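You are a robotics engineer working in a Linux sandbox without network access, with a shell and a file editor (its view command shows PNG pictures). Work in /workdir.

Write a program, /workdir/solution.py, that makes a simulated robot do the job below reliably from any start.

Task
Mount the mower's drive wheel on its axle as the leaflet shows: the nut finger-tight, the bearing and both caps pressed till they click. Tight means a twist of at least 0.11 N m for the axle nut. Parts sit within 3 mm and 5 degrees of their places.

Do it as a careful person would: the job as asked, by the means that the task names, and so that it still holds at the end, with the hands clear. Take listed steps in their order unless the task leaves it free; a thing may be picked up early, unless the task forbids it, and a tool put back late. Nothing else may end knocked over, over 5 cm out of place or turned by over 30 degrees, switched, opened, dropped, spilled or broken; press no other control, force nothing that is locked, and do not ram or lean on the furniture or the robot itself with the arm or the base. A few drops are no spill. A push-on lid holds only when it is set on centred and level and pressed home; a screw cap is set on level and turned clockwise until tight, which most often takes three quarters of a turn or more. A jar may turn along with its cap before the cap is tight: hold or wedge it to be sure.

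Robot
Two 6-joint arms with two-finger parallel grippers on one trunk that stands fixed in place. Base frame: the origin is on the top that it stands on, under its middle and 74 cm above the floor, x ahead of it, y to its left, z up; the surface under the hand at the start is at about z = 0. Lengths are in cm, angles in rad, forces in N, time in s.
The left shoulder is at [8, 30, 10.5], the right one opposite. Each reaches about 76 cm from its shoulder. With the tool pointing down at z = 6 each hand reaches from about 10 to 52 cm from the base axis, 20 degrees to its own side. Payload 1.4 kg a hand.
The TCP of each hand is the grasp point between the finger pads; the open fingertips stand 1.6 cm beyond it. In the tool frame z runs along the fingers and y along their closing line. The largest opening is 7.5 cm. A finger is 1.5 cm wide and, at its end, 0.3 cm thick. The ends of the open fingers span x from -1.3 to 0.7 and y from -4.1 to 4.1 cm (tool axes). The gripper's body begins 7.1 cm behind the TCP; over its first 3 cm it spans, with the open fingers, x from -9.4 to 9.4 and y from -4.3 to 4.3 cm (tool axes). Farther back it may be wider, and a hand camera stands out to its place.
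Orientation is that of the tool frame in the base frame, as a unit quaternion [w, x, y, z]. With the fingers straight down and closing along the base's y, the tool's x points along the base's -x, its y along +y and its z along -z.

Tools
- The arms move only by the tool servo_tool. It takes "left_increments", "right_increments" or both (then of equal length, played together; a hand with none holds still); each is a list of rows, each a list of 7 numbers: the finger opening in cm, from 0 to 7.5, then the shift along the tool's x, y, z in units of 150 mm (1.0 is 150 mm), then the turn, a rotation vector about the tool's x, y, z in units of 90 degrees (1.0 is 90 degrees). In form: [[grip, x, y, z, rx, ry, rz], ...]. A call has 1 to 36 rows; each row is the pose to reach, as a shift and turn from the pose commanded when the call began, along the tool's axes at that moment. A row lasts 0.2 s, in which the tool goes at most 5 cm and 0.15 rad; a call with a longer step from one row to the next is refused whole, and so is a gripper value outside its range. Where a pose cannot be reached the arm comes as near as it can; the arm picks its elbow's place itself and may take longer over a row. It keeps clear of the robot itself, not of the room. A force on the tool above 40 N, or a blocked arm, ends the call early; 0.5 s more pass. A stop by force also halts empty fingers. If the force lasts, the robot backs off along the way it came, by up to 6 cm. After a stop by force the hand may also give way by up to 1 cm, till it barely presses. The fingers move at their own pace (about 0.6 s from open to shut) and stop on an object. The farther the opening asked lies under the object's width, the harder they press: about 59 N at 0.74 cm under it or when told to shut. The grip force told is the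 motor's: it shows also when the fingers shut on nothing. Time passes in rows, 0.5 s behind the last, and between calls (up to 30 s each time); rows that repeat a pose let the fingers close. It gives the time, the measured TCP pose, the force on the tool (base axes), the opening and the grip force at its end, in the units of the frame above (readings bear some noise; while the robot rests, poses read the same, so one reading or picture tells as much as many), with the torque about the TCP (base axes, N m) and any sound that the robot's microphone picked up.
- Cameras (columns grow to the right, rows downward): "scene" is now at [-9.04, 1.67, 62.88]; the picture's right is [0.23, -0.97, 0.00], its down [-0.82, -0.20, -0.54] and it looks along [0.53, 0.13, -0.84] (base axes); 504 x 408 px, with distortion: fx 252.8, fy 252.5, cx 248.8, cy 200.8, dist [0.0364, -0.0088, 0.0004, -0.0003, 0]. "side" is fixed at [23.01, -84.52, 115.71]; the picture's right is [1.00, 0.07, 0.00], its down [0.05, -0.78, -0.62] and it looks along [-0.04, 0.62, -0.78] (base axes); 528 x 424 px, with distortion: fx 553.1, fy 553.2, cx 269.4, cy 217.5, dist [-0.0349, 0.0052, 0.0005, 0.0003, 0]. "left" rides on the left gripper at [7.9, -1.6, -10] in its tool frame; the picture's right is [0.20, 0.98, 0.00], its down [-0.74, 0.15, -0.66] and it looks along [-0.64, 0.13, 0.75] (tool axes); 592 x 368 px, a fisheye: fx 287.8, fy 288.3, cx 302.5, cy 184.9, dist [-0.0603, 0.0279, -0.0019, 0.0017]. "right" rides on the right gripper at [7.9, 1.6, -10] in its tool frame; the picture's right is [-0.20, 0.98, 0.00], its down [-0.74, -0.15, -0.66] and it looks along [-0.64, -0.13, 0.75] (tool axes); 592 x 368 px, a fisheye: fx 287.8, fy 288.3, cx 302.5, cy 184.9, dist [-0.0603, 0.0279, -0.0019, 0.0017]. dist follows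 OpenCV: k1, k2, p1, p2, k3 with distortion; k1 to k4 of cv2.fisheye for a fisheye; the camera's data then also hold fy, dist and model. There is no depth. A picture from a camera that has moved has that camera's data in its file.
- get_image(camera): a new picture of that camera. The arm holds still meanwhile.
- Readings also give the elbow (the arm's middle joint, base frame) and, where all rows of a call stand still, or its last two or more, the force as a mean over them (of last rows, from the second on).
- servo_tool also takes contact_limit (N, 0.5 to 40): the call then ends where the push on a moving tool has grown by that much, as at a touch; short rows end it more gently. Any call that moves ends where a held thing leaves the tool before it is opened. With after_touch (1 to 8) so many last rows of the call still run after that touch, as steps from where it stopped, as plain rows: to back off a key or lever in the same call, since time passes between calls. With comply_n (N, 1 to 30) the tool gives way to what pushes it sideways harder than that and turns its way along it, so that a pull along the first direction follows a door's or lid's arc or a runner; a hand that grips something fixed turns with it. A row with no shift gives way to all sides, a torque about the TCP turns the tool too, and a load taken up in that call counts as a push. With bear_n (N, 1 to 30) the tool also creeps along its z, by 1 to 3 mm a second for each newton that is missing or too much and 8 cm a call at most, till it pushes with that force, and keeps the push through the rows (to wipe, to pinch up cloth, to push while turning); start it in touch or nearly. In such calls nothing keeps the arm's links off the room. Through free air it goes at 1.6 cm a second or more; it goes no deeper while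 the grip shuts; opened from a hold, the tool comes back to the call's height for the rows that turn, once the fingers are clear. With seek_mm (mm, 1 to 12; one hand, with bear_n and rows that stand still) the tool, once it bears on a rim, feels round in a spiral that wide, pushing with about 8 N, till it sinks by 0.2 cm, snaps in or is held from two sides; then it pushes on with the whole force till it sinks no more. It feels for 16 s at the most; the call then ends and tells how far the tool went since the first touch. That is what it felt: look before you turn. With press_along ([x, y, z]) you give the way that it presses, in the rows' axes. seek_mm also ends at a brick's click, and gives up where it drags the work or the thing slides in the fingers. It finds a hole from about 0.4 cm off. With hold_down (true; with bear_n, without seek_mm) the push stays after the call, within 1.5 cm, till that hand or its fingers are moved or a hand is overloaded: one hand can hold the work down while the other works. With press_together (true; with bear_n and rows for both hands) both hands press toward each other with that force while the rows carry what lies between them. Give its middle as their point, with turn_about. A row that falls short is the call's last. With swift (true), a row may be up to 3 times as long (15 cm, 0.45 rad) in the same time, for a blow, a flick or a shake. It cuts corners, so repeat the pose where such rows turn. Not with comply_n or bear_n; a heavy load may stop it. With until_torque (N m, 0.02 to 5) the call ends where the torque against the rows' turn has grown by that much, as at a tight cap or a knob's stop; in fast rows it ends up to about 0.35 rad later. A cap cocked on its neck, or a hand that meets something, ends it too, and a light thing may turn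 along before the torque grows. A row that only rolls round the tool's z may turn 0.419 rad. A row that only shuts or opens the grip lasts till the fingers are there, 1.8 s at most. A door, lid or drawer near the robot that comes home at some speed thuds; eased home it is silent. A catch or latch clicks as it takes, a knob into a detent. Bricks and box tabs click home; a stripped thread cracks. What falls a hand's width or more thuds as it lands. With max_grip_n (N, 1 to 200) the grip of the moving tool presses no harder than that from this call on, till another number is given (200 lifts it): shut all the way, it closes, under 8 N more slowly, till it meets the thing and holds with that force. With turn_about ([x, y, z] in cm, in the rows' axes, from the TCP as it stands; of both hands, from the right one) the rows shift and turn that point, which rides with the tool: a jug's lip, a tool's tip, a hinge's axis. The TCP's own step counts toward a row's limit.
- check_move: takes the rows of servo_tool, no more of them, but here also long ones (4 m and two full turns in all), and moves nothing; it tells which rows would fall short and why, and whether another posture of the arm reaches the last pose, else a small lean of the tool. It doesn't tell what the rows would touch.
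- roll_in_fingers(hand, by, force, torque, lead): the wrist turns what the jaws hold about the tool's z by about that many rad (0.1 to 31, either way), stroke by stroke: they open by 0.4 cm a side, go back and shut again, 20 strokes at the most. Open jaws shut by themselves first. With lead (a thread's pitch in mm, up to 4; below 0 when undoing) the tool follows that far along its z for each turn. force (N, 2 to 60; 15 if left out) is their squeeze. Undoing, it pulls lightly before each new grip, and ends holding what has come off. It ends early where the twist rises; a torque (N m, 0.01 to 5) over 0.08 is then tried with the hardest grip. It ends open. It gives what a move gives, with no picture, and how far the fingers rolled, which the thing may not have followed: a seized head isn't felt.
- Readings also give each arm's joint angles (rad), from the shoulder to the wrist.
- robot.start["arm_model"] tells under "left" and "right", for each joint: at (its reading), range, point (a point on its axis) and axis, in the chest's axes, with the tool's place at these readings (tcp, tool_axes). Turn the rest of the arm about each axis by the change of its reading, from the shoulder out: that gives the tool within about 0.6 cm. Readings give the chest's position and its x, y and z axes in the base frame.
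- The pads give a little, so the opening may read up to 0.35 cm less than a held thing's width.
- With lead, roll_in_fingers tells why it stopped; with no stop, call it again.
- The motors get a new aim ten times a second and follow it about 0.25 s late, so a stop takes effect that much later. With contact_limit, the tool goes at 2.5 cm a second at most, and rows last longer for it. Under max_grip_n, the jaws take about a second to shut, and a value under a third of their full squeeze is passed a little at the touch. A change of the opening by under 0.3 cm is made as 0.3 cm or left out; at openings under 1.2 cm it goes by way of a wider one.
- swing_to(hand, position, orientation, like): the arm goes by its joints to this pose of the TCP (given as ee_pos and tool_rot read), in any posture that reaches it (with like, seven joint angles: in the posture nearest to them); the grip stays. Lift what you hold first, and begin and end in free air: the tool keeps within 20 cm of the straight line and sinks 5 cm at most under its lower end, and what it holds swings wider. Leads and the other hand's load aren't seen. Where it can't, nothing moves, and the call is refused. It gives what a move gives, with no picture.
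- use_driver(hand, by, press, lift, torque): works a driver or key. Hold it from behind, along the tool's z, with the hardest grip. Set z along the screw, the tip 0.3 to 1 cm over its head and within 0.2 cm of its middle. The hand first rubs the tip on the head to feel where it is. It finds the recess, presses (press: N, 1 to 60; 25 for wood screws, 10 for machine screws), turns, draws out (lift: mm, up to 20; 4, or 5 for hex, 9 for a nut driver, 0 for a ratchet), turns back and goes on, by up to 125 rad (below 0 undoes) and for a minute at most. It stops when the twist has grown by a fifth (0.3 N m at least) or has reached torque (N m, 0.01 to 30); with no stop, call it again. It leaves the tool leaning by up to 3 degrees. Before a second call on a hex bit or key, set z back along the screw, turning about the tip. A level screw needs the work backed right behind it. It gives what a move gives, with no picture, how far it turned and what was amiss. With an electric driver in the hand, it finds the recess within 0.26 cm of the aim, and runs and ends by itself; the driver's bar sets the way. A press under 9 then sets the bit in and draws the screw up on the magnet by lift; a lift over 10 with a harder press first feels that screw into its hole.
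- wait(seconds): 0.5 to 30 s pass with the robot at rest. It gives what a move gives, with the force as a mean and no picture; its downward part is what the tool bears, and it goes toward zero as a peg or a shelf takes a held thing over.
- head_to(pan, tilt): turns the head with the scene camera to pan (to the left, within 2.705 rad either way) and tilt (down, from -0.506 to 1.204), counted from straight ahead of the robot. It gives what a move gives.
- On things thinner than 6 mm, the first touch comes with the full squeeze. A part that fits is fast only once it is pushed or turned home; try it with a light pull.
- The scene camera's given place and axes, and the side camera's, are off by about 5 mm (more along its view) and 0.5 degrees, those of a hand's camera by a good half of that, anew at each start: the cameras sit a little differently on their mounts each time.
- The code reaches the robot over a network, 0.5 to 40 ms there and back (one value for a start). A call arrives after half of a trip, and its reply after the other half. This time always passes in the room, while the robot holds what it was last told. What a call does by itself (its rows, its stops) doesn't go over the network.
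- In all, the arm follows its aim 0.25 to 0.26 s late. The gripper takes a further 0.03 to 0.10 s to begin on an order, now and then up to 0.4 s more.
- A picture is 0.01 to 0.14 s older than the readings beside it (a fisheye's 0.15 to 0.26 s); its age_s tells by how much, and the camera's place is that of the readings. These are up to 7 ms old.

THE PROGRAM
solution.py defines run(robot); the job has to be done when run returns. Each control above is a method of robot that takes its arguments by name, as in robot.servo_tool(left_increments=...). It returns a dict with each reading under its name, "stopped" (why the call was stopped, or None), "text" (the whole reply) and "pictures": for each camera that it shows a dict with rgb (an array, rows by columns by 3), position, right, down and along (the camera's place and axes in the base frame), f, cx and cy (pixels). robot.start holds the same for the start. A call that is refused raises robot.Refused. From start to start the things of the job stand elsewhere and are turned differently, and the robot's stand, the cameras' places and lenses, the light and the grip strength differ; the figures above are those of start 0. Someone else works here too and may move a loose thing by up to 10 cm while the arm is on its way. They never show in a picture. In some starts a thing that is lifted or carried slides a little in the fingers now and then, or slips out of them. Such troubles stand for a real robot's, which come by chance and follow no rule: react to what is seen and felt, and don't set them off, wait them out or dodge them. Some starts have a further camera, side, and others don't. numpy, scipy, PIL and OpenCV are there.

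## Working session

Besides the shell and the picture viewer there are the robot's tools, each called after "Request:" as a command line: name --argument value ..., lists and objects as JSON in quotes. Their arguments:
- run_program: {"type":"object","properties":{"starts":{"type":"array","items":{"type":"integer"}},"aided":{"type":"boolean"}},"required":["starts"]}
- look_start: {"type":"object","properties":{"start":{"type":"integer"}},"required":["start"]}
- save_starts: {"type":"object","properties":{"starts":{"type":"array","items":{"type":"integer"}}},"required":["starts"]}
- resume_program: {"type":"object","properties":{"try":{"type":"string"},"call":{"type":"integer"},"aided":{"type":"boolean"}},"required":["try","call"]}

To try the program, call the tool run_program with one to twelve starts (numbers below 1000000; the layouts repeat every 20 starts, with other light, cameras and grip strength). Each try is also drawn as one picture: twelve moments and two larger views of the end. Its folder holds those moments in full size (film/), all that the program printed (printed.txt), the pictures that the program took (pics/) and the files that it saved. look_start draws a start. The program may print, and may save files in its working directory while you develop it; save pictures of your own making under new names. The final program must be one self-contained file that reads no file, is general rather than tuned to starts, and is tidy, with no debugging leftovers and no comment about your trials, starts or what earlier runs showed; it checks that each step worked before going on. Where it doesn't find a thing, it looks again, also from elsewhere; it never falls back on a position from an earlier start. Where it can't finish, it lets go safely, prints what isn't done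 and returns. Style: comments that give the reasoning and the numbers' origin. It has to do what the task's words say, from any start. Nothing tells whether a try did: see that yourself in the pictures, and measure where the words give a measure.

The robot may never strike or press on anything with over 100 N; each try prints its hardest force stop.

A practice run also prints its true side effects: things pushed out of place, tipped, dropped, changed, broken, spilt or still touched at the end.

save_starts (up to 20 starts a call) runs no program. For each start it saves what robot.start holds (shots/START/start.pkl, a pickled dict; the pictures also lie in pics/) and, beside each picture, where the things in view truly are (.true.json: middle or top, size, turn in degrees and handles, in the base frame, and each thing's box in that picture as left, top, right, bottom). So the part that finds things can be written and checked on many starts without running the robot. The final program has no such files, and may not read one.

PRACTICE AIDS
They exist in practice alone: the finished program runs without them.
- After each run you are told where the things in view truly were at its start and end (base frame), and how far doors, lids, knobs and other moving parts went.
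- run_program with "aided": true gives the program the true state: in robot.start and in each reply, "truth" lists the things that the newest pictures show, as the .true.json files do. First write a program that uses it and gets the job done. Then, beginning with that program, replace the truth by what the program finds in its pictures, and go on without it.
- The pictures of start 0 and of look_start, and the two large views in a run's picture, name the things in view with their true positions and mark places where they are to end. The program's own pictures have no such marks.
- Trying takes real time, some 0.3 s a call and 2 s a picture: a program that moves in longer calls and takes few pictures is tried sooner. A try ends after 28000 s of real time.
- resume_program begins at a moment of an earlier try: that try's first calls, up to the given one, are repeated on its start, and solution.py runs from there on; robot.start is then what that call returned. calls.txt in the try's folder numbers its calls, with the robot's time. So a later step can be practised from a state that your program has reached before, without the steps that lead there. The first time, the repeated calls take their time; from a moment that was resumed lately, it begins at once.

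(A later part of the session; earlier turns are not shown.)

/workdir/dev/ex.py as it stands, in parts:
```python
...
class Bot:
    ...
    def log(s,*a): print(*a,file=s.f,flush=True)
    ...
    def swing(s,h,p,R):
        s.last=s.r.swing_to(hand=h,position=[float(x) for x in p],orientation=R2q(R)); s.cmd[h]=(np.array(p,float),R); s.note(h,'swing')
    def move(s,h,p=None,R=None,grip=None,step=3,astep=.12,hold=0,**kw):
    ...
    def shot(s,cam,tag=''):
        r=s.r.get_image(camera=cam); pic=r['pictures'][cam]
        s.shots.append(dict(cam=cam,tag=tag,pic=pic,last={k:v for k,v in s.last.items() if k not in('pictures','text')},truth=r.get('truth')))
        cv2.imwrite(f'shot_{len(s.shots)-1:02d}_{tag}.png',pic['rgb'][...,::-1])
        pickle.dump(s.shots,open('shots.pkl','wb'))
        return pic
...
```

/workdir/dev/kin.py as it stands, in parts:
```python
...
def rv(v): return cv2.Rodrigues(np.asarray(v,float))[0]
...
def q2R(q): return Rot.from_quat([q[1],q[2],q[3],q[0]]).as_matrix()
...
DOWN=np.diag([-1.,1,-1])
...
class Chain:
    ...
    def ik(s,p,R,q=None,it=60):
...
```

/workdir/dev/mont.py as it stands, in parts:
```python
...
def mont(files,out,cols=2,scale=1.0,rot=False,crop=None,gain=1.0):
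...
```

View /tmp/a.png

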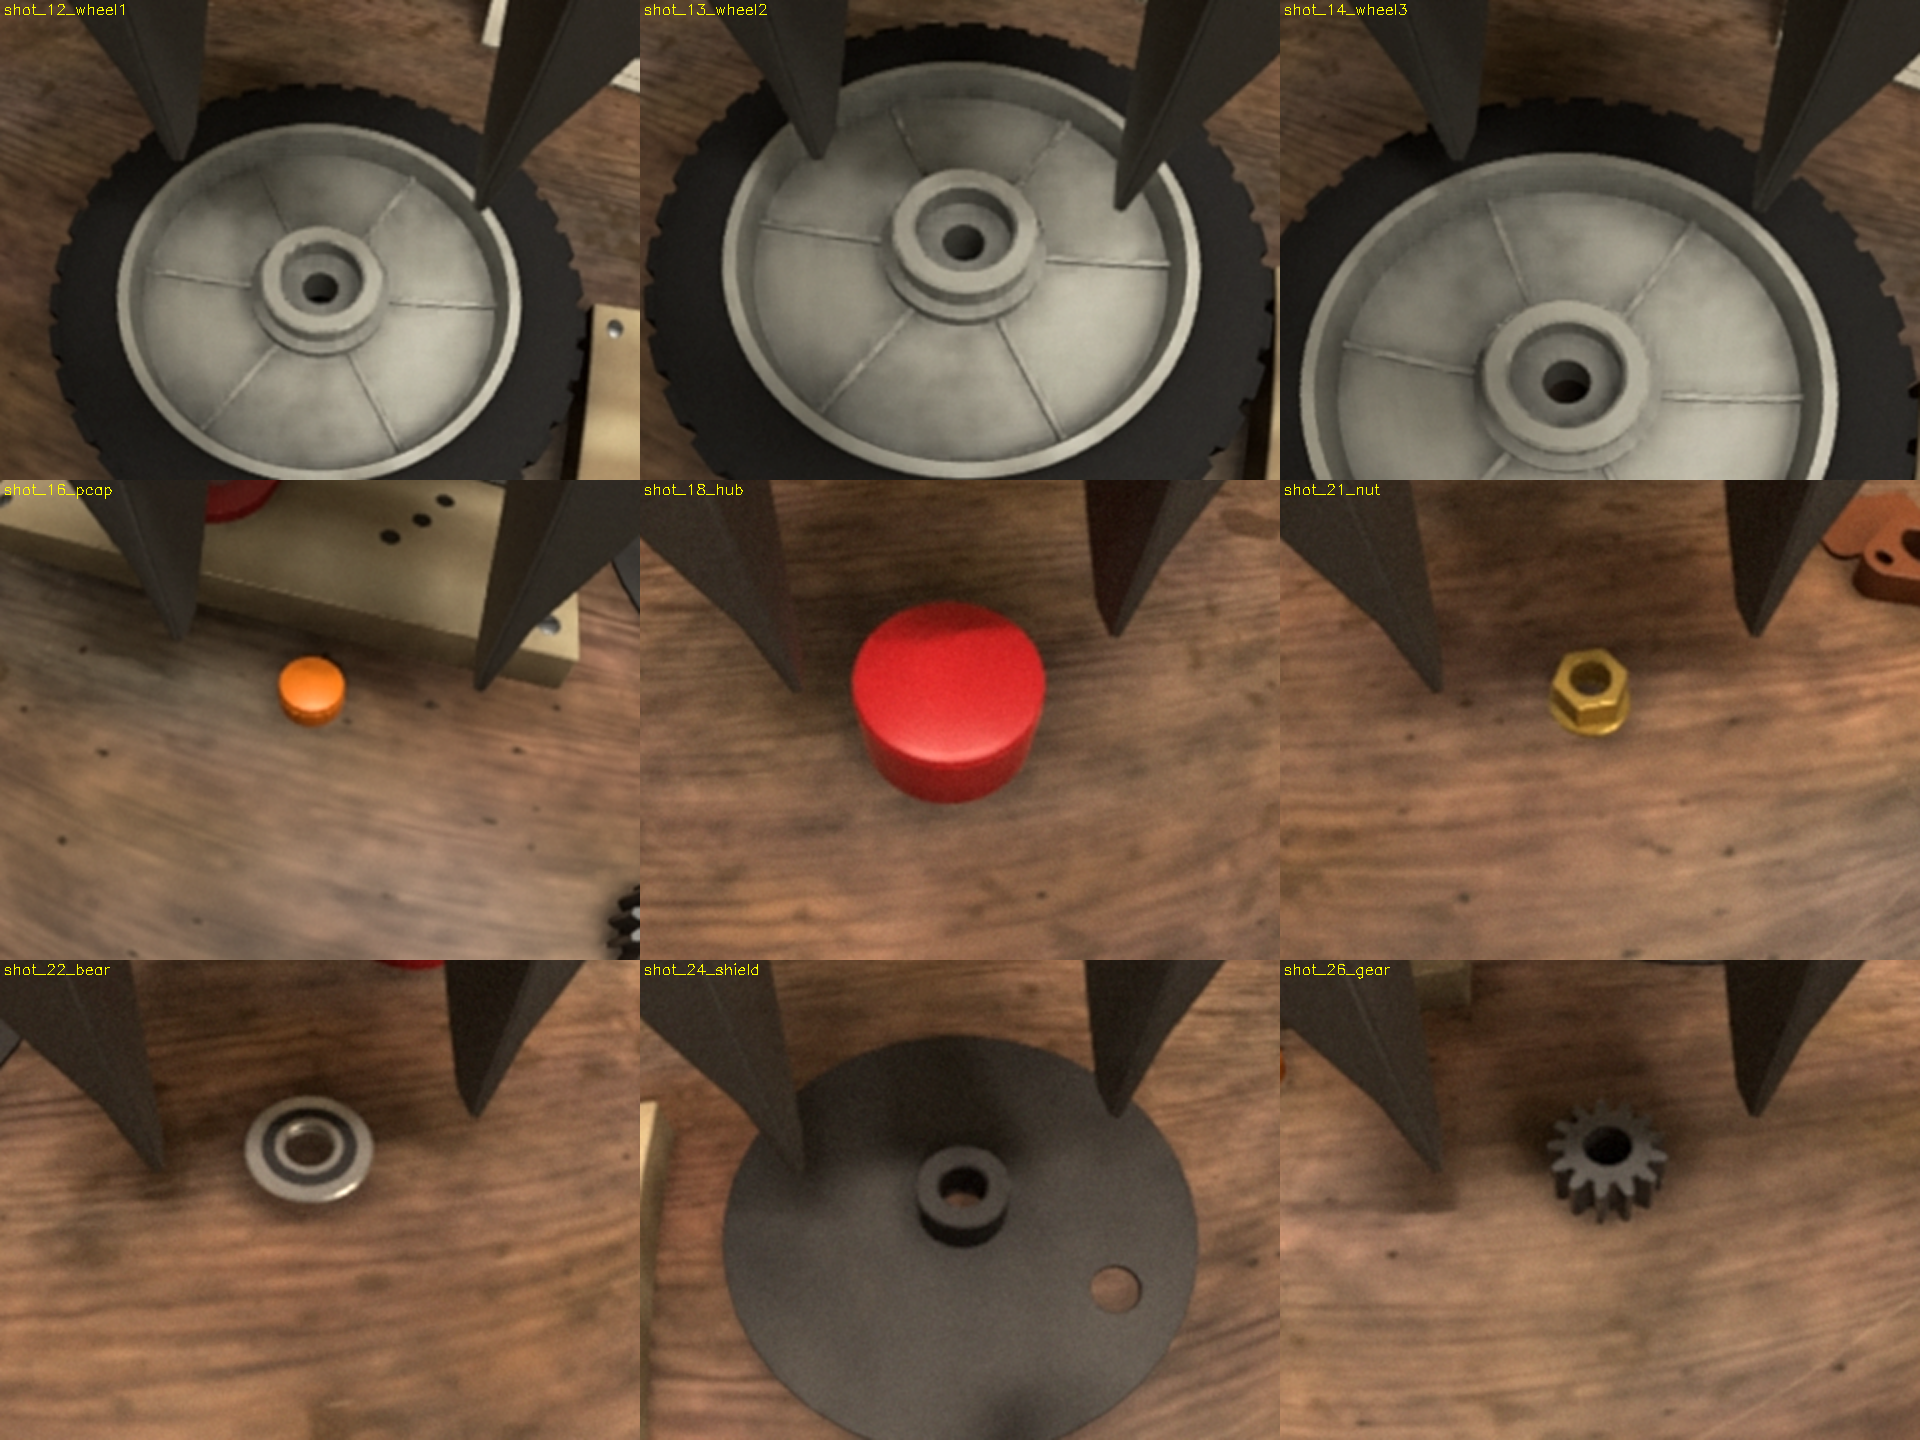

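```bash
cd /workdir; cat > dev/cam.py <<'EOF'
import numpy as np, cv2
from kin import *
class Cam:
    def __init__(s,pic):
        s.rgb=pic['rgb']; s.p=np.array(pic['position'],float)
        s.R=Rot.from_matrix(np.array([pic['right'],pic['down'],pic['along']]).T).as_matrix()
        s.f=np.array([pic['f'],pic.get('fy',pic['f'])]); s.c=np.array([pic['cx'],pic['cy']]); s.k=np.array(pic['dist']); s.fish=pic['model']=='fisheye'
    def copy(s,p=None,R=None):
        import copy; c=copy.copy(s)
        if p is not None: c.p=p
        if R is not None: c.R=R
        return c
    def pix(s,X):
        X=np.asarray(X,float); k=s.k
        if s.fish:
            r=np.hypot(X[...,0],X[...,1])+1e-9; t=np.arctan2(r,X[...,2]); t2=t*t
            d=t*(1+t2*(k[0]+t2*(k[1]+t2*(k[2]+t2*k[3]))))/r
            return X[...,:2]*d[...,None]*s.f+s.c
        z=np.maximum(X[...,2],1e-3); x=X[...,0]/z; y=X[...,1]/z; r2=np.minimum(x*x+y*y,4); d=1+r2*(k[0]+r2*(k[1]+r2*k[4]))
        return np.stack([x*d+2*k[2]*x*y+k[3]*(r2+2*x*x),y*d+k[2]*(r2+2*y*y)+2*k[3]*x*y],-1)*s.f+s.c
    def proj(s,P): return s.pix((np.asarray(P,float)-s.p)@s.R)
    def rayc(s,uv):
        m=(np.asarray(uv,float)-s.c)/s.f; k=s.k
        if s.fish:
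            d=np.linalg.norm(m,axis=-1)+1e-12; t=d.copy()
            for _ in range(12):
                t2=t*t; t=d/(1+t2*(k[0]+t2*(k[1]+t2*(k[2]+t2*k[3]))))
            return np.concatenate([m*(np.sin(t)/d)[...,None],np.cos(t)[...,None]],-1)
        x=m.copy()
        for _ in range(12):
            X=np.concatenate([x,np.ones(x.shape[:-1]+(1,))],-1); x=x+(m-(s.pix(X)-s.c)/s.f)
        X=np.concatenate([x,np.ones(x.shape[:-1]+(1,))],-1); return X/np.linalg.norm(X,axis=-1,keepdims=True)
    def ray(s,uv): return s.rayc(uv)@s.R.T
    def hit(s,uv,z=0):
        d=s.ray(uv); return s.p+d*((z-s.p[2])/d[...,2])[...,None]
    def ortho(s,x0,x1,y0,y1,res,z=0,img=None):
        # rows: x descending, cols: y descending
        xs=np.arange(x1,x0,-res); ys=np.arange(y1,y0,-res)
        P=np.stack(np.broadcast_arrays(xs[:,None],ys[None,:],z),-1)
        uv=s.proj(P).astype(np.float32)
        return cv2.remap(s.rgb if img is None else img,uv[...,0],uv[...,1],cv2.INTER_CUBIC),uv,P
EOF
cat > /tmp/t.py <<'EOF'
import sys; sys.path.insert(0,'/workdir/dev')
from cam import *
import pickle
from mont import mont
S=pickle.load(open('/workdir/runs/004_start3/shots.pkl','rb'))
ims=[]
for i in range(5,11):
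    c=Cam(S[i]['pic']); o,_,_=c.ortho(26,46,0,28,.05,2.0); ims.append(o[...,::-1].copy())
    p=np.array(S[i]['last']['left_ee_pos']); R=q2R(S[i]['last']['left_tool_rot'])
    print(np.round(R.T@(c.p-p),2), np.round(R.T@c.R,3).T.tolist())
mont(ims,'/tmp/a.png',3,gain=1.3)
EOF
python3 /tmp/t.py
```

```text
[  7.82  -1.64 -10.12] [[0.203, 0.979, -0.0], [-0.74, 0.154, -0.655], [-0.641, 0.133, 0.756]]
[  7.85  -1.59 -10.08] [[0.203, 0.979, 0.0], [-0.739, 0.153, -0.656], [-0.642, 0.133, 0.755]]
[  7.86  -1.6  -10.09] [[0.203, 0.979, 0.001], [-0.739, 0.154, -0.656], [-0.643, 0.132, 0.755]]
[  7.87  -1.67 -10.1 ] [[0.204, 0.979, -0.0], [-0.739, 0.153, -0.656], [-0.643, 0.134, 0.754]]
[  7.79  -1.63 -10.09] [[0.201, 0.98, -0.0], [-0.74, 0.152, -0.655], [-0.642, 0.132, 0.755]]
[  7.82  -1.63 -10.05] [[0.202, 0.979, 0.001], [-0.739, 0.153, -0.656], [-0.642, 0.132, 0.755]]
```

View /tmp/a.png

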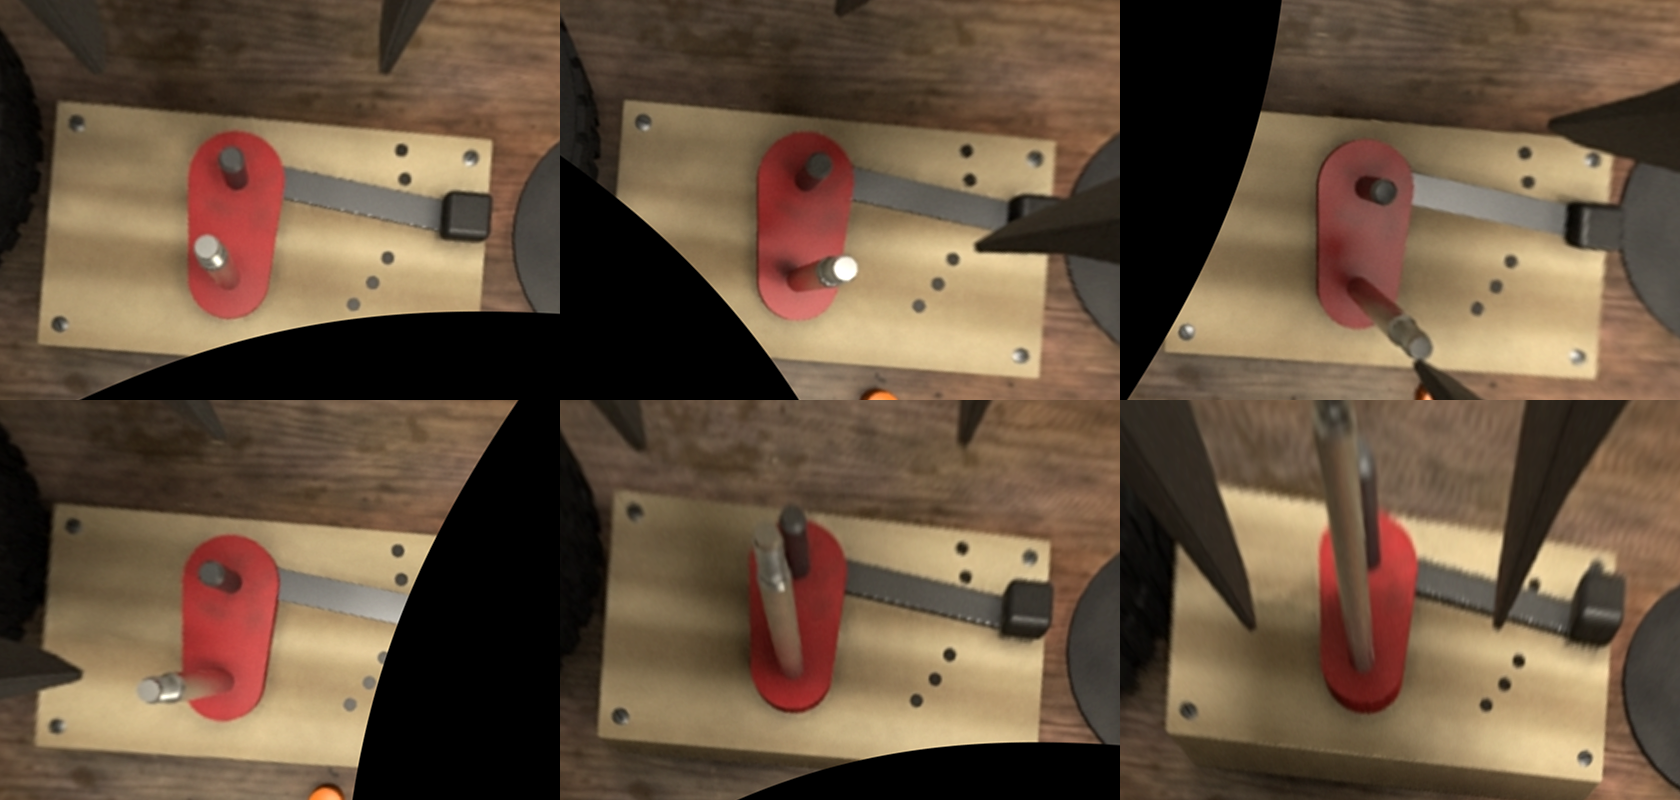

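```bash
cd /workdir; cat > dev/edge.py <<'EOF'
import numpy as np, cv2
from cam import *
from scipy.optimize import least_squares
LUM=np.array([1,1,1.])/3; RED=np.array([1,-.7,-.3]); ANY=np.zeros(3)
Z=np.array([0,0,1.])
def circ(x,y,z,r,w,n=24,a0=0,a1=2*np.pi):
    a=a0+(np.arange(n)+.5)*(a1-a0)/n; N=np.stack([np.cos(a),np.sin(a),0*a],1)
    return np.c_[np.array([x,y,z])+r*N,np.cross(Z,N),N,np.tile(w,(n,1))]
def line(a,b,out,w,n=12):
    a=np.array(a,float);b=np.array(b,float); t=(np.arange(n)+.5)/n
    return np.c_[a+t[:,None]*(b-a),np.tile((b-a)/np.linalg.norm(b-a),(n,1)),np.tile(out,(n,1)),np.tile(w,(n,1))]
def sides(x,y,z0,z1,r,eye,w,n=8):
    d=np.array([eye[0]-x,eye[1]-y]); a=np.arctan2(d[1],d[0]); h=np.arccos(min(r/np.linalg.norm(d),.99)); o=[]
    for s in(-1,1):
        N=np.array([np.cos(a+s*h),np.sin(a+s*h),0]); o.append(line(np.array([x,y,z0])+r*N,np.array([x,y,z1])+r*N,N,w,n))
    return np.concatenate(o)
def measure(cam,M,rng,R=np.eye(3),t=np.zeros(3),mask=None,thr=3):
    P=M[:,:3]@R.T+t; uv=cam.proj(P); T=cam.proj(P+.01*M[:,3:6]@R.T)-uv; T/=np.linalg.norm(T,axis=1)[:,None]+1e-12
    N=np.c_[T[:,1],-T[:,0]]; O=cam.proj(P+.01*M[:,6:9]@R.T)-uv; N*=np.sign((N*O).sum(1))[:,None]
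    s=np.arange(-rng-1,rng+1.01,.5); img=cam.rgb.astype(np.float32); prof=0
    for k in(-1,0,1):
        g=(uv[:,None]+k*.8*T[:,None]+s[None,:,None]*N[:,None]).astype(np.float32)
        prof=prof+cv2.remap(img,g[...,0],g[...,1],cv2.INTER_CUBIC)/3
    G=(prof[:,:-2]-prof[:,2:]); w=M[:,9:12]
    G=np.where((np.abs(w).sum(1)>0)[:,None],(G*w[:,None]).sum(2),np.linalg.norm(G,axis=2)/1.7)
    s=s[1:-1]; Gp=G[:,1:-1]; pk=(Gp>=G[:,:-2])&(Gp>=G[:,2:])
    sc=np.where(pk,Gp*np.exp(-.5*(s[1:-1]/rng)**2),-1); i=sc.argmax(1)+1; j=np.arange(len(M))
    a,b,c=G[j,i-1],G[j,i],G[j,i+1]; off=s[i]+.25*(a-c)/np.minimum(a-2*b+c,-1e-6)
    H,W=img.shape[:2]
    ok=(sc.max(1)>0)&(b>thr)&(uv[:,0]>3)&(uv[:,0]<W-4)&(uv[:,1]>3)&(uv[:,1]<H-4)
    if mask is not None: ok&=~mask[np.clip(uv[:,1],0,H-1).astype(int),np.clip(uv[:,0],0,W-1).astype(int)]
    return uv+off[:,None]*N,N,ok,b
def draw(cam,P,E=None,ok=None,sc=3,crop=None,gain=1.3):
    im=cv2.resize(np.clip(cam.rgb[...,::-1]*gain,0,255).astype(np.uint8),None,fx=sc,fy=sc,interpolation=cv2.INTER_CUBIC)
    uv=cam.proj(P)
    for k,u in enumerate(uv):
        if np.abs(u).max()<2000: cv2.circle(im,tuple(np.round((u+.5)*sc-.5).astype(int)),1,(0,255,0) if ok is None or ok[k] else (255,0,255),-1)
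    if crop=='auto':
        a=np.clip(uv.min(0)-15,0,None).astype(int); b=(uv.max(0)+15).astype(int); crop=[*a,*b]
    if crop: im=im[crop[1]*sc:crop[3]*sc,crop[0]*sc:crop[2]*sc]
    return im[::-1,::-1].copy()
EOF
cat > dev/geo_board.py <<'EOF'
import sys; sys.path.insert(0,'/workdir/dev')
from edge import *
import pickle
from mont import mont
S=pickle.load(open('/workdir/runs/004_start3/shots.pkl','rb'))
cams=[Cam(S[i]['pic']) for i in (5,6,7,8,9,10)]
# hand-picked ortho pixels (z=2 plane) for a first pose
def w(u,v,k): return np.array([46-(v-400*(k//3))*.05,28-(u-560*(k%3))*.05,2.])
pts={'TL':(5,10),'TR':(5,-10),'BL':(-5,10),'BR':(-5,-10),'d1':(5.1,-6.55),'d6':(-2.8,-4.8)}
obs=[dict(TL=(77,123),TR=(471,158),BL=(60,323),d1=(401,150),d6=(353,304)),dict(TL=(643,122),TR=(1035,158),BR=(1021,355),d1=(966,151),d6=(919,305)),dict(TR=(1592,160),BL=(1187,331),BR=(1577,356),d1=(1525,153),d6=(1477,308)),dict(TL=(73,526),BL=(57,726),d1=(397,551),d6=(350,704)),dict(TL=(635,512),TR=(1030,557),BL=(621,716),d1=(962,548),d6=(916,700)),dict(BL=(1189,711),BR=(1585,758),d6=(1486,705))]
Rb=rv([0,0,np.radians(-5)]); tb=np.array([33.9,14.7,0])
g=dict(H=2.,L=11.,W=6.,sx=5.,sy=10.,sz=2.,sr=.42,dr=.32,d1x=5.1,d1y=-6.55,d2x=3.7,d2y=-6.85,d4x=-.35,d4y=-6.35,d5x=-1.65,d5y=-5.7,d6x=-2.8,d6y=-4.8,ax=-2.,ay=2.,bx=3.1,by=2.,rz=2.6,r1=1.9,r2=2.3,ar=.6,az=8.,tr=.48,tz=9.3,br=.5,bz=5.)
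poses=[]
for k,c in enumerate(cams):
    P=np.array([[*pts[n],2.] for n in obs[k]]); uv=np.array([c.proj(w(*obs[k][n],k)) for n in obs[k]])
    def f(x): return np.r_[(c.copy(c.p+x[:3],rv(x[3:])@c.R).proj(P@Rb.T+tb)-uv).ravel(),x[:3]/.5,x[3:]/.03]
    r=least_squares(f,np.zeros(6)); poses.append(r.x); print(np.round(r.x[:3],2),np.round(np.degrees(r.x[3:]),2),np.abs(r.fun).max())
def model(g,eye):
    g=type('G',(),g); o=[]
    for s in(-1,1):
        o+=[line((s*g.W,-g.L,g.H),(s*g.W,g.L,g.H),(s,0,0),LUM,30),line((-g.W,s*g.L,g.H),(g.W,s*g.L,g.H),(0,s,0),LUM,16)]
        for t in(-1,1): o.append(circ(s*g.sx,t*g.sy,g.sz,g.sr,-np.array([1,0,-.6]),12))
    for n in '12456': o.append(circ(getattr(g,f'd{n}x'),getattr(g,f'd{n}y'),g.H,g.dr,-LUM,12))
    o+=[circ(g.ax,g.ay,g.rz,g.r1,RED,20,np.pi/2,1.5*np.pi),circ(g.bx,g.by,g.rz,g.r2,RED,20,-np.pi/2,np.pi/2)]
    o+=[sides(g.ax,g.ay,g.rz+.5,g.az-.3,g.ar,eye,ANY),circ(g.ax,g.ay,g.tz,g.tr,ANY,16),sides(g.bx,g.by,g.rz+.3,g.bz-.3,g.br,eye,ANY,5),circ(g.bx,g.by,g.bz,g.br,ANY,16)]
    return np.concatenate(o)
def camk(k,x): 
    c=cams[k]; return c.copy(Rb.T@(c.p+x[:3]-tb),Rb.T@rv(x[3:])@c.R)
if __name__=='__main__':
    # triangulate the tops from picked pixels
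    for name,px in (('axle',[(208,246),(845,269),(1420,346),(150,689),(766,535)]),('shaft',[(232,160),(819,165),(1383,191),(212,573),(793,519)])):
        def f(X): return np.concatenate([camk(k,poses[k]).proj(X)-cams[k].proj(w(*px[k],k)) for k in range(5)])
        r=least_squares(f,np.array([0,2,5.])); print(name,r.x,np.round(r.fun,1))
        if name=='axle': g.update(ax=r.x[0],ay=r.x[1],tz=r.x[2],az=r.x[2]-1.3)
        else: g.update(bx=r.x[0],by=r.x[1],bz=r.x[2])
    free=[k for k in g if k not in('H','L','az')]
    for rng in(4,3,2,1.5,1.5):
        ms=[measure(camk(k,poses[k]),model(g,camk(k,poses[k]).p),rng) for k in range(6)]
        def f(x):
            gg=dict(g); gg.update(zip(free,x[36:])); o=[]
            for k in range(6):
                c=camk(k,x[6*k:6*k+6]); E,N,ok,_=ms[k]
                o+=[(((c.proj(model(gg,c.p)[:,:3])-E)*N).sum(1))[ok],x[6*k:6*k+3]*.3,x[6*k+3:6*k+6]*3]
            return np.concatenate(o+[(x[36:]-[g[k] for k in free])*.5])
        r=least_squares(f,np.r_[np.ravel(poses),[g[k] for k in free]],loss='cauchy',f_scale=rng/5,max_nfev=15)
        poses=r.x[:36].reshape(6,6); g.update(zip(free,r.x[36:])); print(np.median(np.abs(r.fun)))
    print({k:round(float(v),3) for k,v in g.items()})
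    for x in poses: print(np.round(x[:3],2),np.round(np.degrees(x[3:]),2))
    mont([draw(camk(k,poses[k]),model(g,camk(k,poses[k]).p)[:,:3],ok=ms[k][2],sc=3,crop=[140,0,460,200]) for k in (0,1,2,5)],'/tmp/a.png')
EOF
time python3 dev/geo_board.py
```

```text
[ 0.05 -0.23  0.31] [ 0.3   0.52 -0.  ] 0.8704771701316076
[-0.38  0.26  0.18] [-0.01 -0.5   0.21] 1.0964043860296755
[0.49 0.21 0.3 ] [-0.13  0.19 -1.17] 1.1102404955096858
[-0.09 -0.41  0.25] [ 0.13  0.04 -0.47] 0.9271806532323694
[-0.25  0.34  0.51] [-1.01  0.92 -0.05] 1.0210353397612366
[-0.38  0.12  0.02] [-0.13 -0.18  1.65] 0.9585589445135572
axle [-2.05415264  1.33346933  8.6414232 ] [ 0.6 -1.6  2.5  2.4 -0.3  0.6  1.   0.1  0.1 -1. ]
shaft [2.87367819 1.49607479 4.52078955] [-0.2  0.3  0.8  1.2 -1.4 -0.4 -0.1  0.1 -0.4 -0.8]
0.15917713687144014
0.14068140761723402
0.13326815570822279
0.13189688563440355
0.12496170868816608
{'H': 2.0, 'L': 11.0, 'W': 6.09, 'sx': 5.011, 'sy': 9.93, 'sz': 2.08, 'sr': 0.389, 'dr': 0.32, 'd1x': 5.138, 'd1y': -6.392, 'd2x': 3.682, 'd2y': -6.679, 'd4x': -0.381, 'd4y': -6.107, 'd5x': -1.698, 'd5y': -5.441, 'd6x': -2.884, 'd6y': -4.552, 'ax': -2.141, 'ay': 1.743, 'bx': 2.789, 'by': 1.76, 'rz': 2.478, 'r1': 1.985, 'r2': 2.357, 'ar': 0.587, 'az': 7.341, 'tr': 0.398, 'tz': 8.651, 'br': 0.58, 'bz': 4.566}
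[-0.38  0.63  0.11] [-1.31 -0.61 -0.59]
[-0.18  0.99 -0.15] [-1.59 -0.39 -0.35]
[ 0.2   1.01 -0.25] [-1.93  0.08 -0.36]
[-0.2   0.37  0.55] [-1.49 -0.1  -0.67]
[-0.47  1.37  0.13] [-2.67 -0.1  -1.36]
[-0.33  1.87  0.25] [-2.99  0.36 -1.56]
real	0m12.674s
user	0m15.873s
sys	0m0.151s
```

View /tmp/a.png

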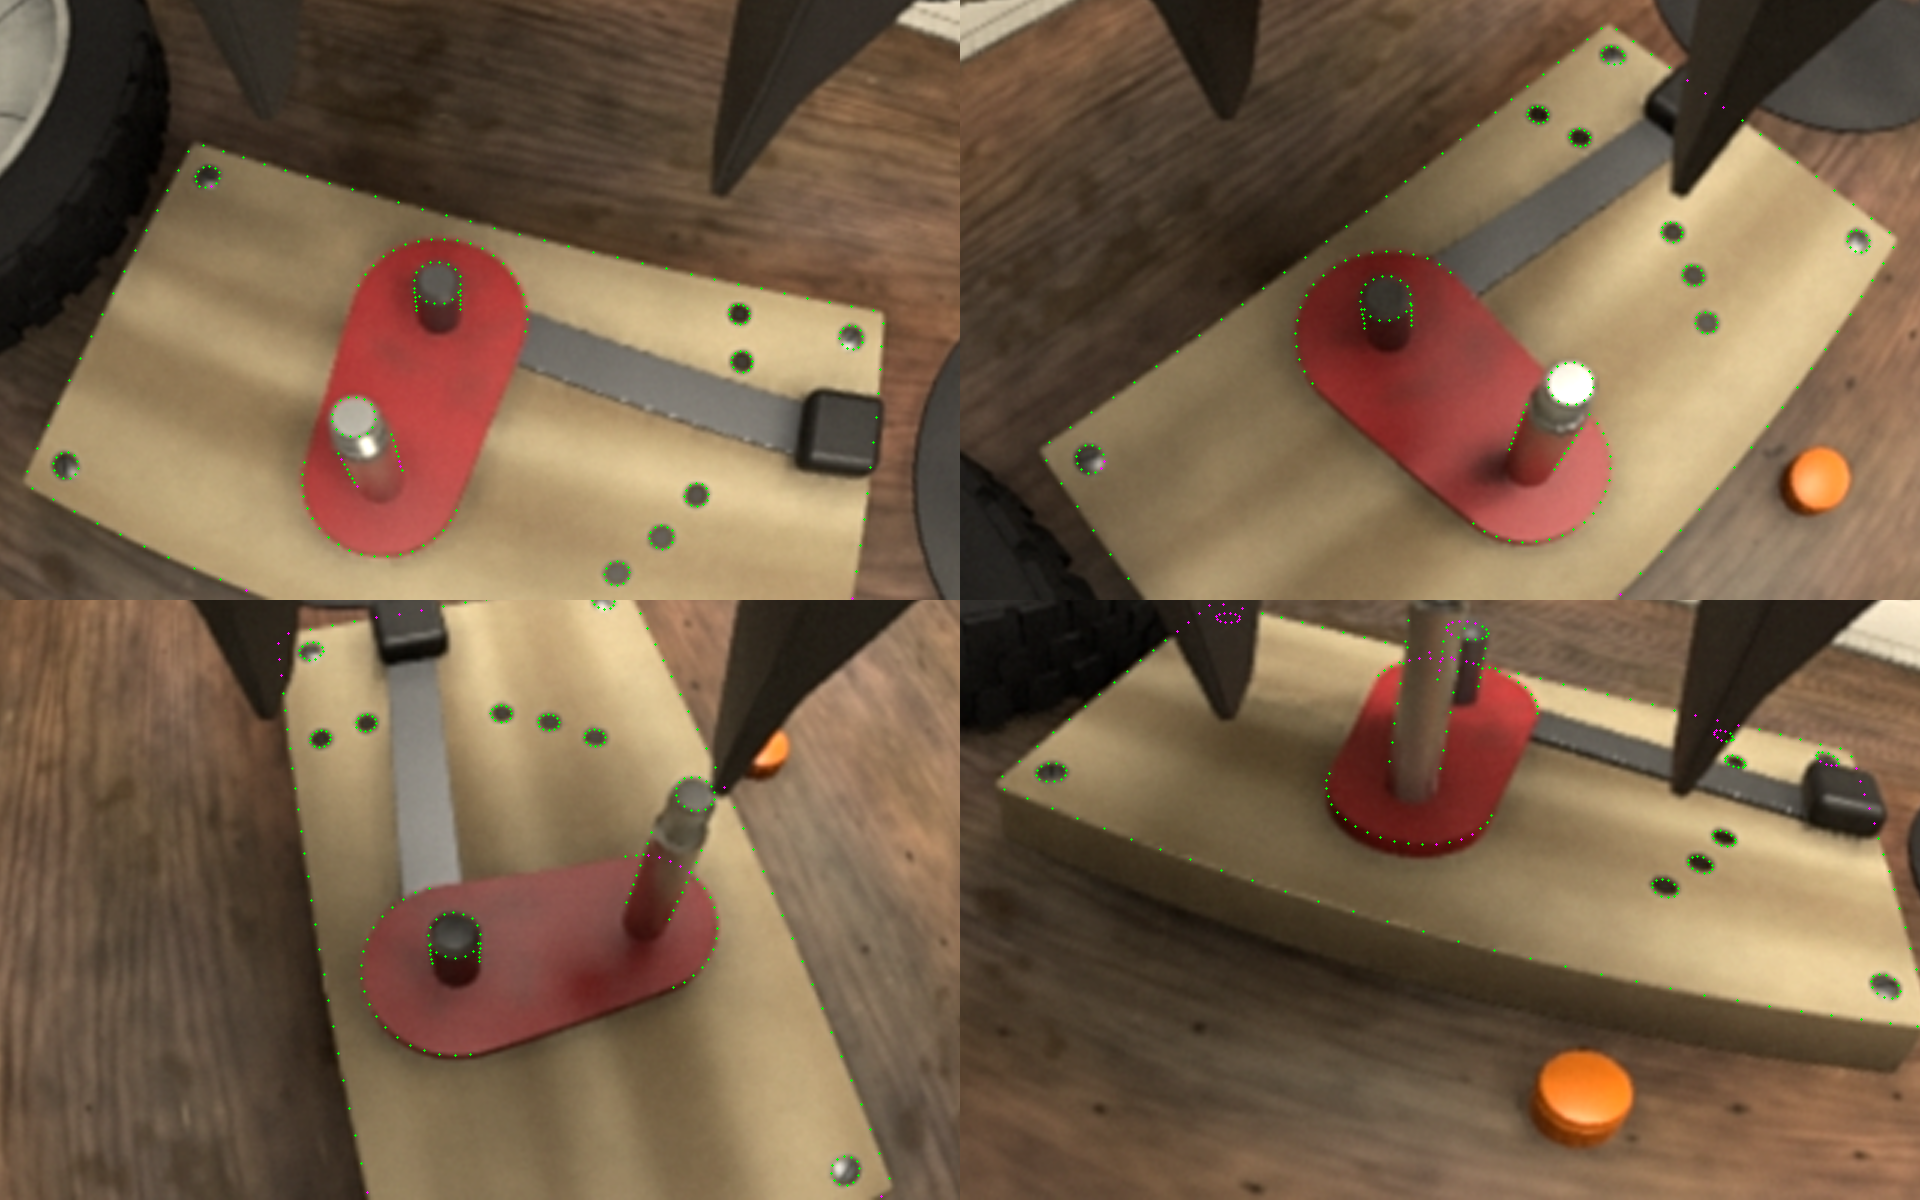

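```bash
cd /workdir; cat > solution.py <<'EOF'
import sys
sys.path.insert(0,'/workdir/dev')
from ex import *
def run(robot):
    b=Bot(robot); D=np.radians
    def ori(yaw,pitch,roll=0): return rv([0,0,D(yaw)])@rv([0,-D(pitch),0])@rv([D(roll),0,0])@DOWN
    def ok(h,p,R): return b.ch[h].ik(np.array(p,float),R)[1]<.1
    def go(h,p,yaw,pitch,tag,roll=0,grip=None):
        R=ori(yaw,pitch,roll)
        if not ok(h,p,R): b.log('unreach',tag); return
        try: b.swing(h,p,R)
        except robot.Refused as ex: b.log('refused',tag,ex); return
        if grip is not None: b.move(h,grip=grip,hold=3)
        b.last=robot.wait(seconds=.5)
        if tag: b.shot(h,tag)
    rng=np.random.default_rng(0)
    for h,c in (('left',-30),('right',55)):
        n=0
        while n<22:
            yaw=c+rng.uniform(-100,100); pitch=rng.uniform(-5,20); roll=rng.uniform(-12,12)
            p=np.array([33,14,0])+rv([0,0,D(yaw)])@[rng.uniform(0,7),rng.uniform(-4,4),rng.uniform(12.5,16)]
            if p[0]>41 or not ok(h,p,ori(yaw,pitch,roll)): continue
            go(h,p,yaw,pitch,'b'+h,roll); n+=1
        if h=='left':
            for yaw,pitch,z in((-60,0,8),(60,0,8),(0,25,8),(0,40,8),(100,0,7.5)): go(h,[37.2,36.6,z],yaw,pitch,'wheel')
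            go(h,[30,36,14],0,0,'open'); go(h,[30,36,14],0,0,'g4',grip=4);go(h,[30,36,14],0,0,'g2',grip=2); go(h,[30,36,14],0,0,'g0',grip=0)
    h='right'
    go(h,[30,-10,14],0,0,'')
    for name,p,z in(('shield',(35.9,-6.4),5),('gear',(20,-.7),4.5),('bear',(27,-22.4),4),('nut',(26.3,-36.9),4),('hub',(37.4,-27.9),5.5)):
        go(h,[*p,9],0,0,'')
        for yaw,pitch,dz in((60,0,0),(0,35,0),(0,50,0),(-40,0,0)): go(h,[*p,z+dz],yaw,pitch,name)
        go(h,[*p,9],0,0,'')
    go(h,[30,-15,12],90,0,'')
    go('left',[22,12,13],0,0,'')
    go(h,[22,-8,12],90,35,'gripside')
    go('left',[22,12,13],0,0,'',grip=7.5)
    go(h,[22,-8,12],90,35,'gripside')
    go('left',[22,12,13],-90,0,'')
    go(h,[22,-8,12],90,35,'gripside')
    go(h,[30,-15,12],90,0,'')
    go(h,[30,-15,12],0,0,'open'); go(h,[30,-15,12],0,0,'g4',grip=4);go(h,[30,-15,12],0,0,'g2',grip=2); go(h,[30,-15,12],0,0,'g0',grip=0)
EOF
```

```text
(no output)
```

Request:
run_program --starts '[3]'

```text
start 3: the program ran to its end; ended at 252 s after 277 calls; force stops 0; side effects: none; picture: runs/005_start3/film.png
truly, at the start (base frame, cm): dust shield middle [35.9, -6.4, 0.8], turned 139.0 degrees; pinion gear middle [20.0, -0.7, 0.7], turned 26.0 degrees; drive wheel middle [37.2, 36.6, 2.2], turned 100.0 degrees; pinion cap middle [25.2, 10.6, 0.5], turned 125.0 degrees; wheel bearing middle [27.0, -22.4, 0.6], turned -172.0 degrees; axle nut middle [26.3, -36.9, 0.6], turned 123.0 degrees; hub cap middle [37.4, -27.9, 1.5], turned 105.0 degrees; carburetor middle [40.7, -49.5, 2.6], turned -102.0 degrees; insulator block middle [30.7, -49.3, 0.7], turned -82.0 degrees; hank of rope middle [69.0, -33.0, 4.4], turned -84.0 degrees; wheel leaflet middle [64.4, 10.0, 13.3], turned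 -95.0 degrees; carburetor gasket middle [37.0, -60.0, 1.5], turned -90.0 degrees; spacer plate middle [43.5, -60.0, 1.6], turned -90.0 degrees; gasket stand middle [37.0, -60.0, 0.7], turned -90.0 degrees; port gasket middle [30.5, -60.0, 1.5], turned -90.0 degrees; paint can middle [66.0, 64.0, 7.9], turned -70.0 degrees
truly, at the end (base frame, cm): dust shield middle [35.9, -6.4, 0.8], turned 139.0 degrees; pinion gear middle [20.0, -0.7, 0.7], turned 26.0 degrees; drive wheel middle [37.2, 36.6, 2.2], turned 100.0 degrees; pinion cap middle [25.2, 10.6, 0.5], turned 125.0 degrees; wheel bearing middle [27.0, -22.4, 0.6], turned -172.0 degrees; axle nut middle [26.3, -36.9, 0.6], turned 123.0 degrees; hub cap middle [37.4, -27.9, 1.5], turned 105.0 degrees; insulator block middle [30.7, -49.3, 0.7], turned -82.0 degrees; carburetor middle [40.7, -49.5, 2.6], turned -102.0 degrees; wheel leaflet middle [64.4, 10.0, 13.3], turned -95.0 degrees; hank of rope middle [69.0, -33.0, 4.4], turned -84.0 degrees
```

```bash
cd /workdir/runs/005_start3; grep -E 'unreach|refused' log.txt; ls shot_* | tr '\n' ' '; python3 ../../dev/mont.py shot_*gripside* shot_2[7-9]*.png shot_30* shot_*_g0.png -r -s 1.05 -g 1.6 -c 3
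```

```text
refused gear it found no way there; nothing moved
shot_00_bleft.png shot_01_bleft.png shot_02_bleft.png shot_03_bleft.png shot_04_bleft.png shot_05_bleft.png shot_06_bleft.png shot_07_bleft.png shot_08_bleft.png shot_09_bleft.png shot_10_bleft.png shot_11_bleft.png shot_12_bleft.png shot_13_bleft.png shot_14_bleft.png shot_15_bleft.png shot_16_bleft.png shot_17_bleft.png shot_18_bleft.png shot_19_bleft.png shot_20_bleft.png shot_21_bleft.png shot_22_wheel.png shot_23_wheel.png shot_24_wheel.png shot_25_wheel.png shot_26_wheel.png shot_27_open.png shot_28_g4.png shot_29_g2.png shot_30_g0.png shot_31_bright.png shot_32_bright.png shot_33_bright.png shot_34_bright.png shot_35_bright.png shot_36_bright.png shot_37_bright.png shot_38_bright.png shot_39_bright.png shot_40_bright.png shot_41_bright.png shot_42_bright.png shot_43_bright.png shot_44_bright.png shot_45_bright.png shot_46_bright.png shot_47_bright.png shot_48_bright.png shot_49_bright.png shot_50_bright.png shot_51_bright.png shot_52_bright.png shot_53_shield.png shot_54_shield.png shot_55_shield.png shot_56_shield.png shot_57_gear.png shot_58_gear.png shot_59_gear.png shot_60_bear.png shot_61_bear.png shot_62_bear.png shot_63_bear.png shot_64_nut.png shot_65_nut.png shot_66_nut.png shot_67_nut.png shot_68_hub.png shot_69_hub.png shot_70_hub.png shot_71_hub.png shot_72_gripside.png shot_73_gripside.png shot_74_gripside.png shot_75_open.png shot_76_g4.png shot_77_g2.png shot_78_g0.png 
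```

View /tmp/a.png

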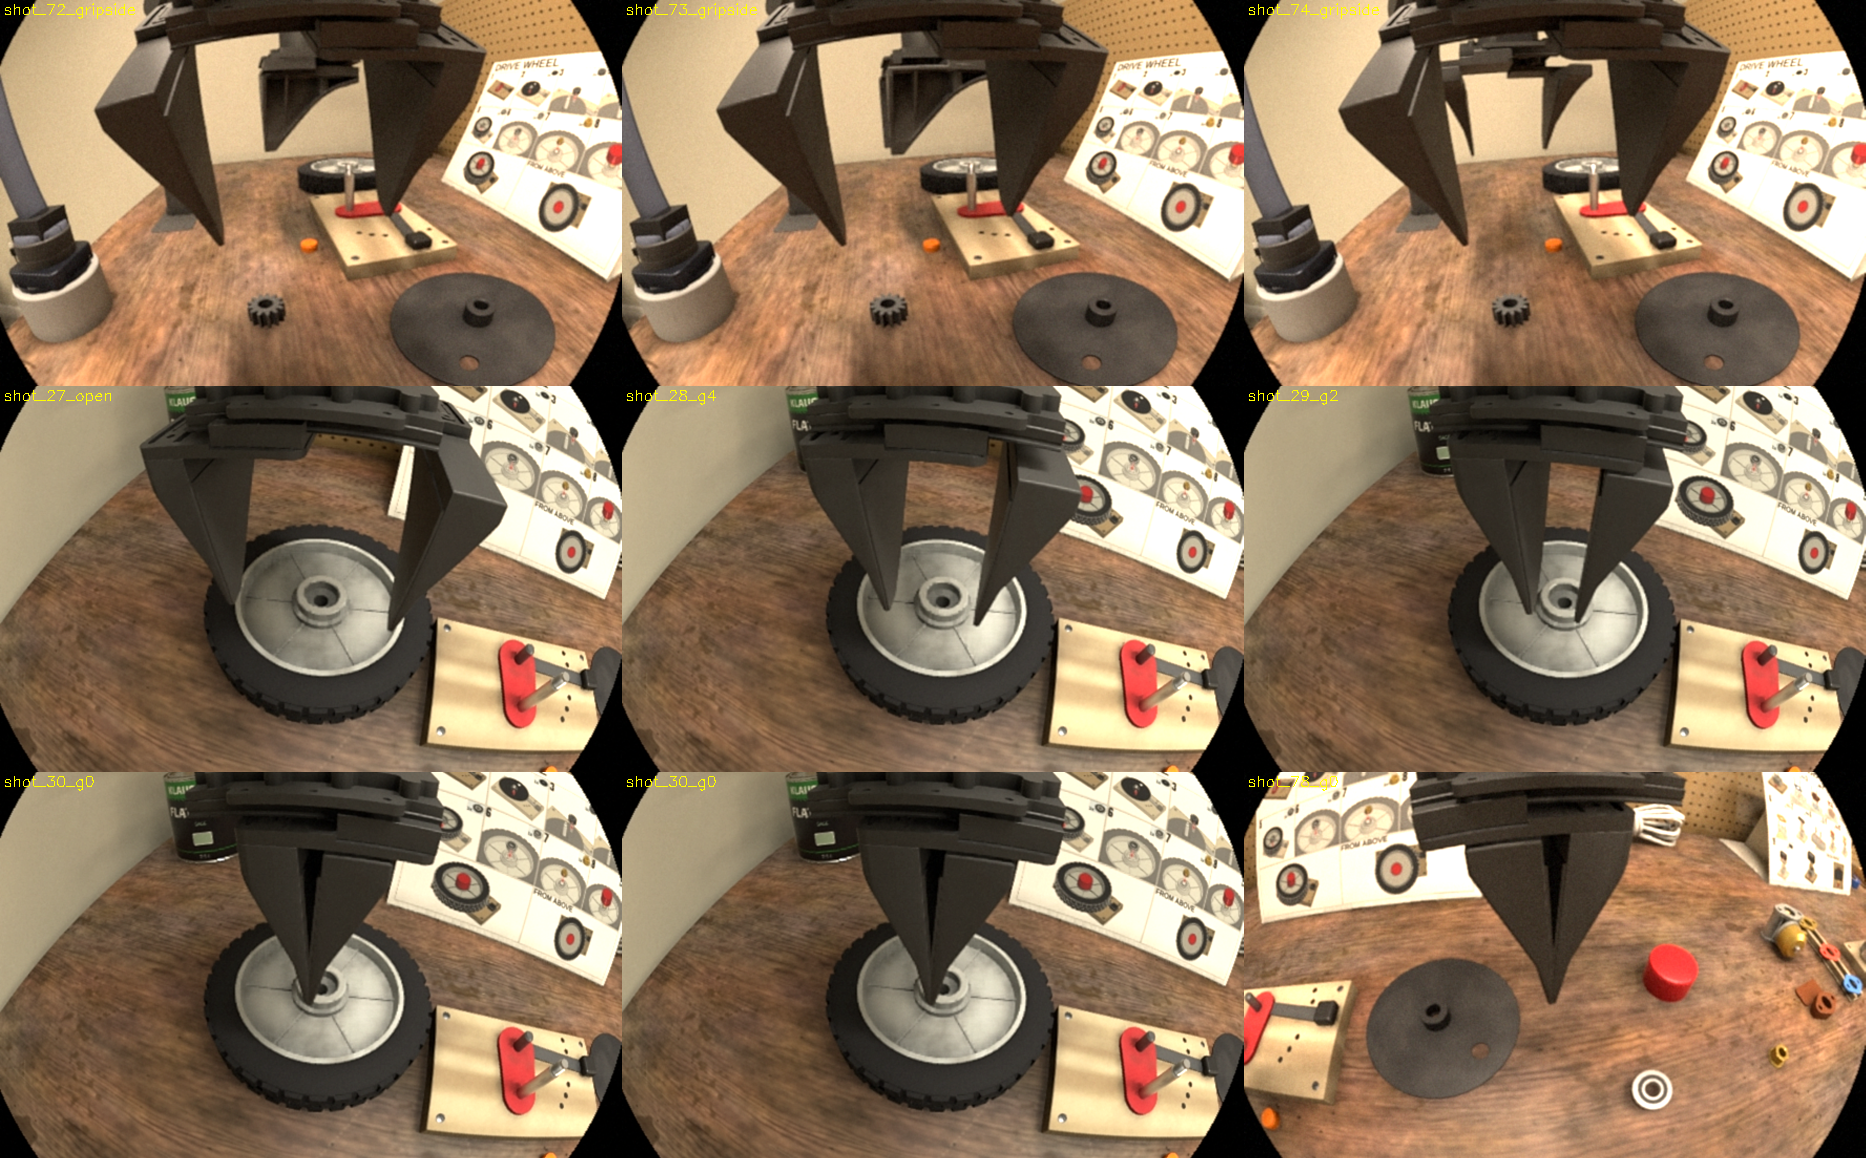

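```bash
cd /workdir; cat > /tmp/t.py <<'EOF'
import sys; sys.path.insert(0,'/workdir/dev')
from edge import *
import pickle
from mont import mont
S=pickle.load(open('/workdir/runs/005_start3/shots.pkl','rb'))
ims=[]
for i,ax in((72,0),(74,1)):
    c=Cam(S[i]['pic']); L=S[i]['last']; p=np.array(L['left_ee_pos']); R=q2R(L['left_tool_rot'])
    a=np.arange(-11,11,.025); z=np.arange(-12,3,.025)
    P=np.zeros((len(z),len(a),3)); P[...,ax]=a[None]; P[...,2]=z[:,None]
    uv=c.proj(P@R.T+p).astype(np.float32); o=cv2.remap(c.rgb,uv[...,0],uv[...,1],cv2.INTER_CUBIC)[...,::-1].copy()
    o=(255*(o/255.)**.55).astype(np.uint8)
    for v in range(-10,11,1):
        for zz in range(-11,3,1): cv2.circle(o,(int((v+11)*40),int((zz+12)*40)),3 if v==0 or zz==0 else 1,(0,0,255),-1)
    ims.append(o)
for i in (27,75):
    c=Cam(S[i]['pic']); h=S[i]['cam']; L=S[i]['last']; p=np.array(L[h+'_ee_pos']); R=q2R(L[h+'_tool_rot'])
    P=np.array([[x,y,z] for x,z in((.7,1.6),(0,1.6),(-1.3,1.6),(0,0),(.7,0),(.7,-2),(.7,-4)) for y in(-3.75,3.75)])
    ims.append(draw(c,P@R.T+p,sc=3,crop=[150,80,443,280],gain=2.5))
mont(ims,'/tmp/a.png',2)
EOF
python3 /tmp/t.py
```

```text
(no output)
```

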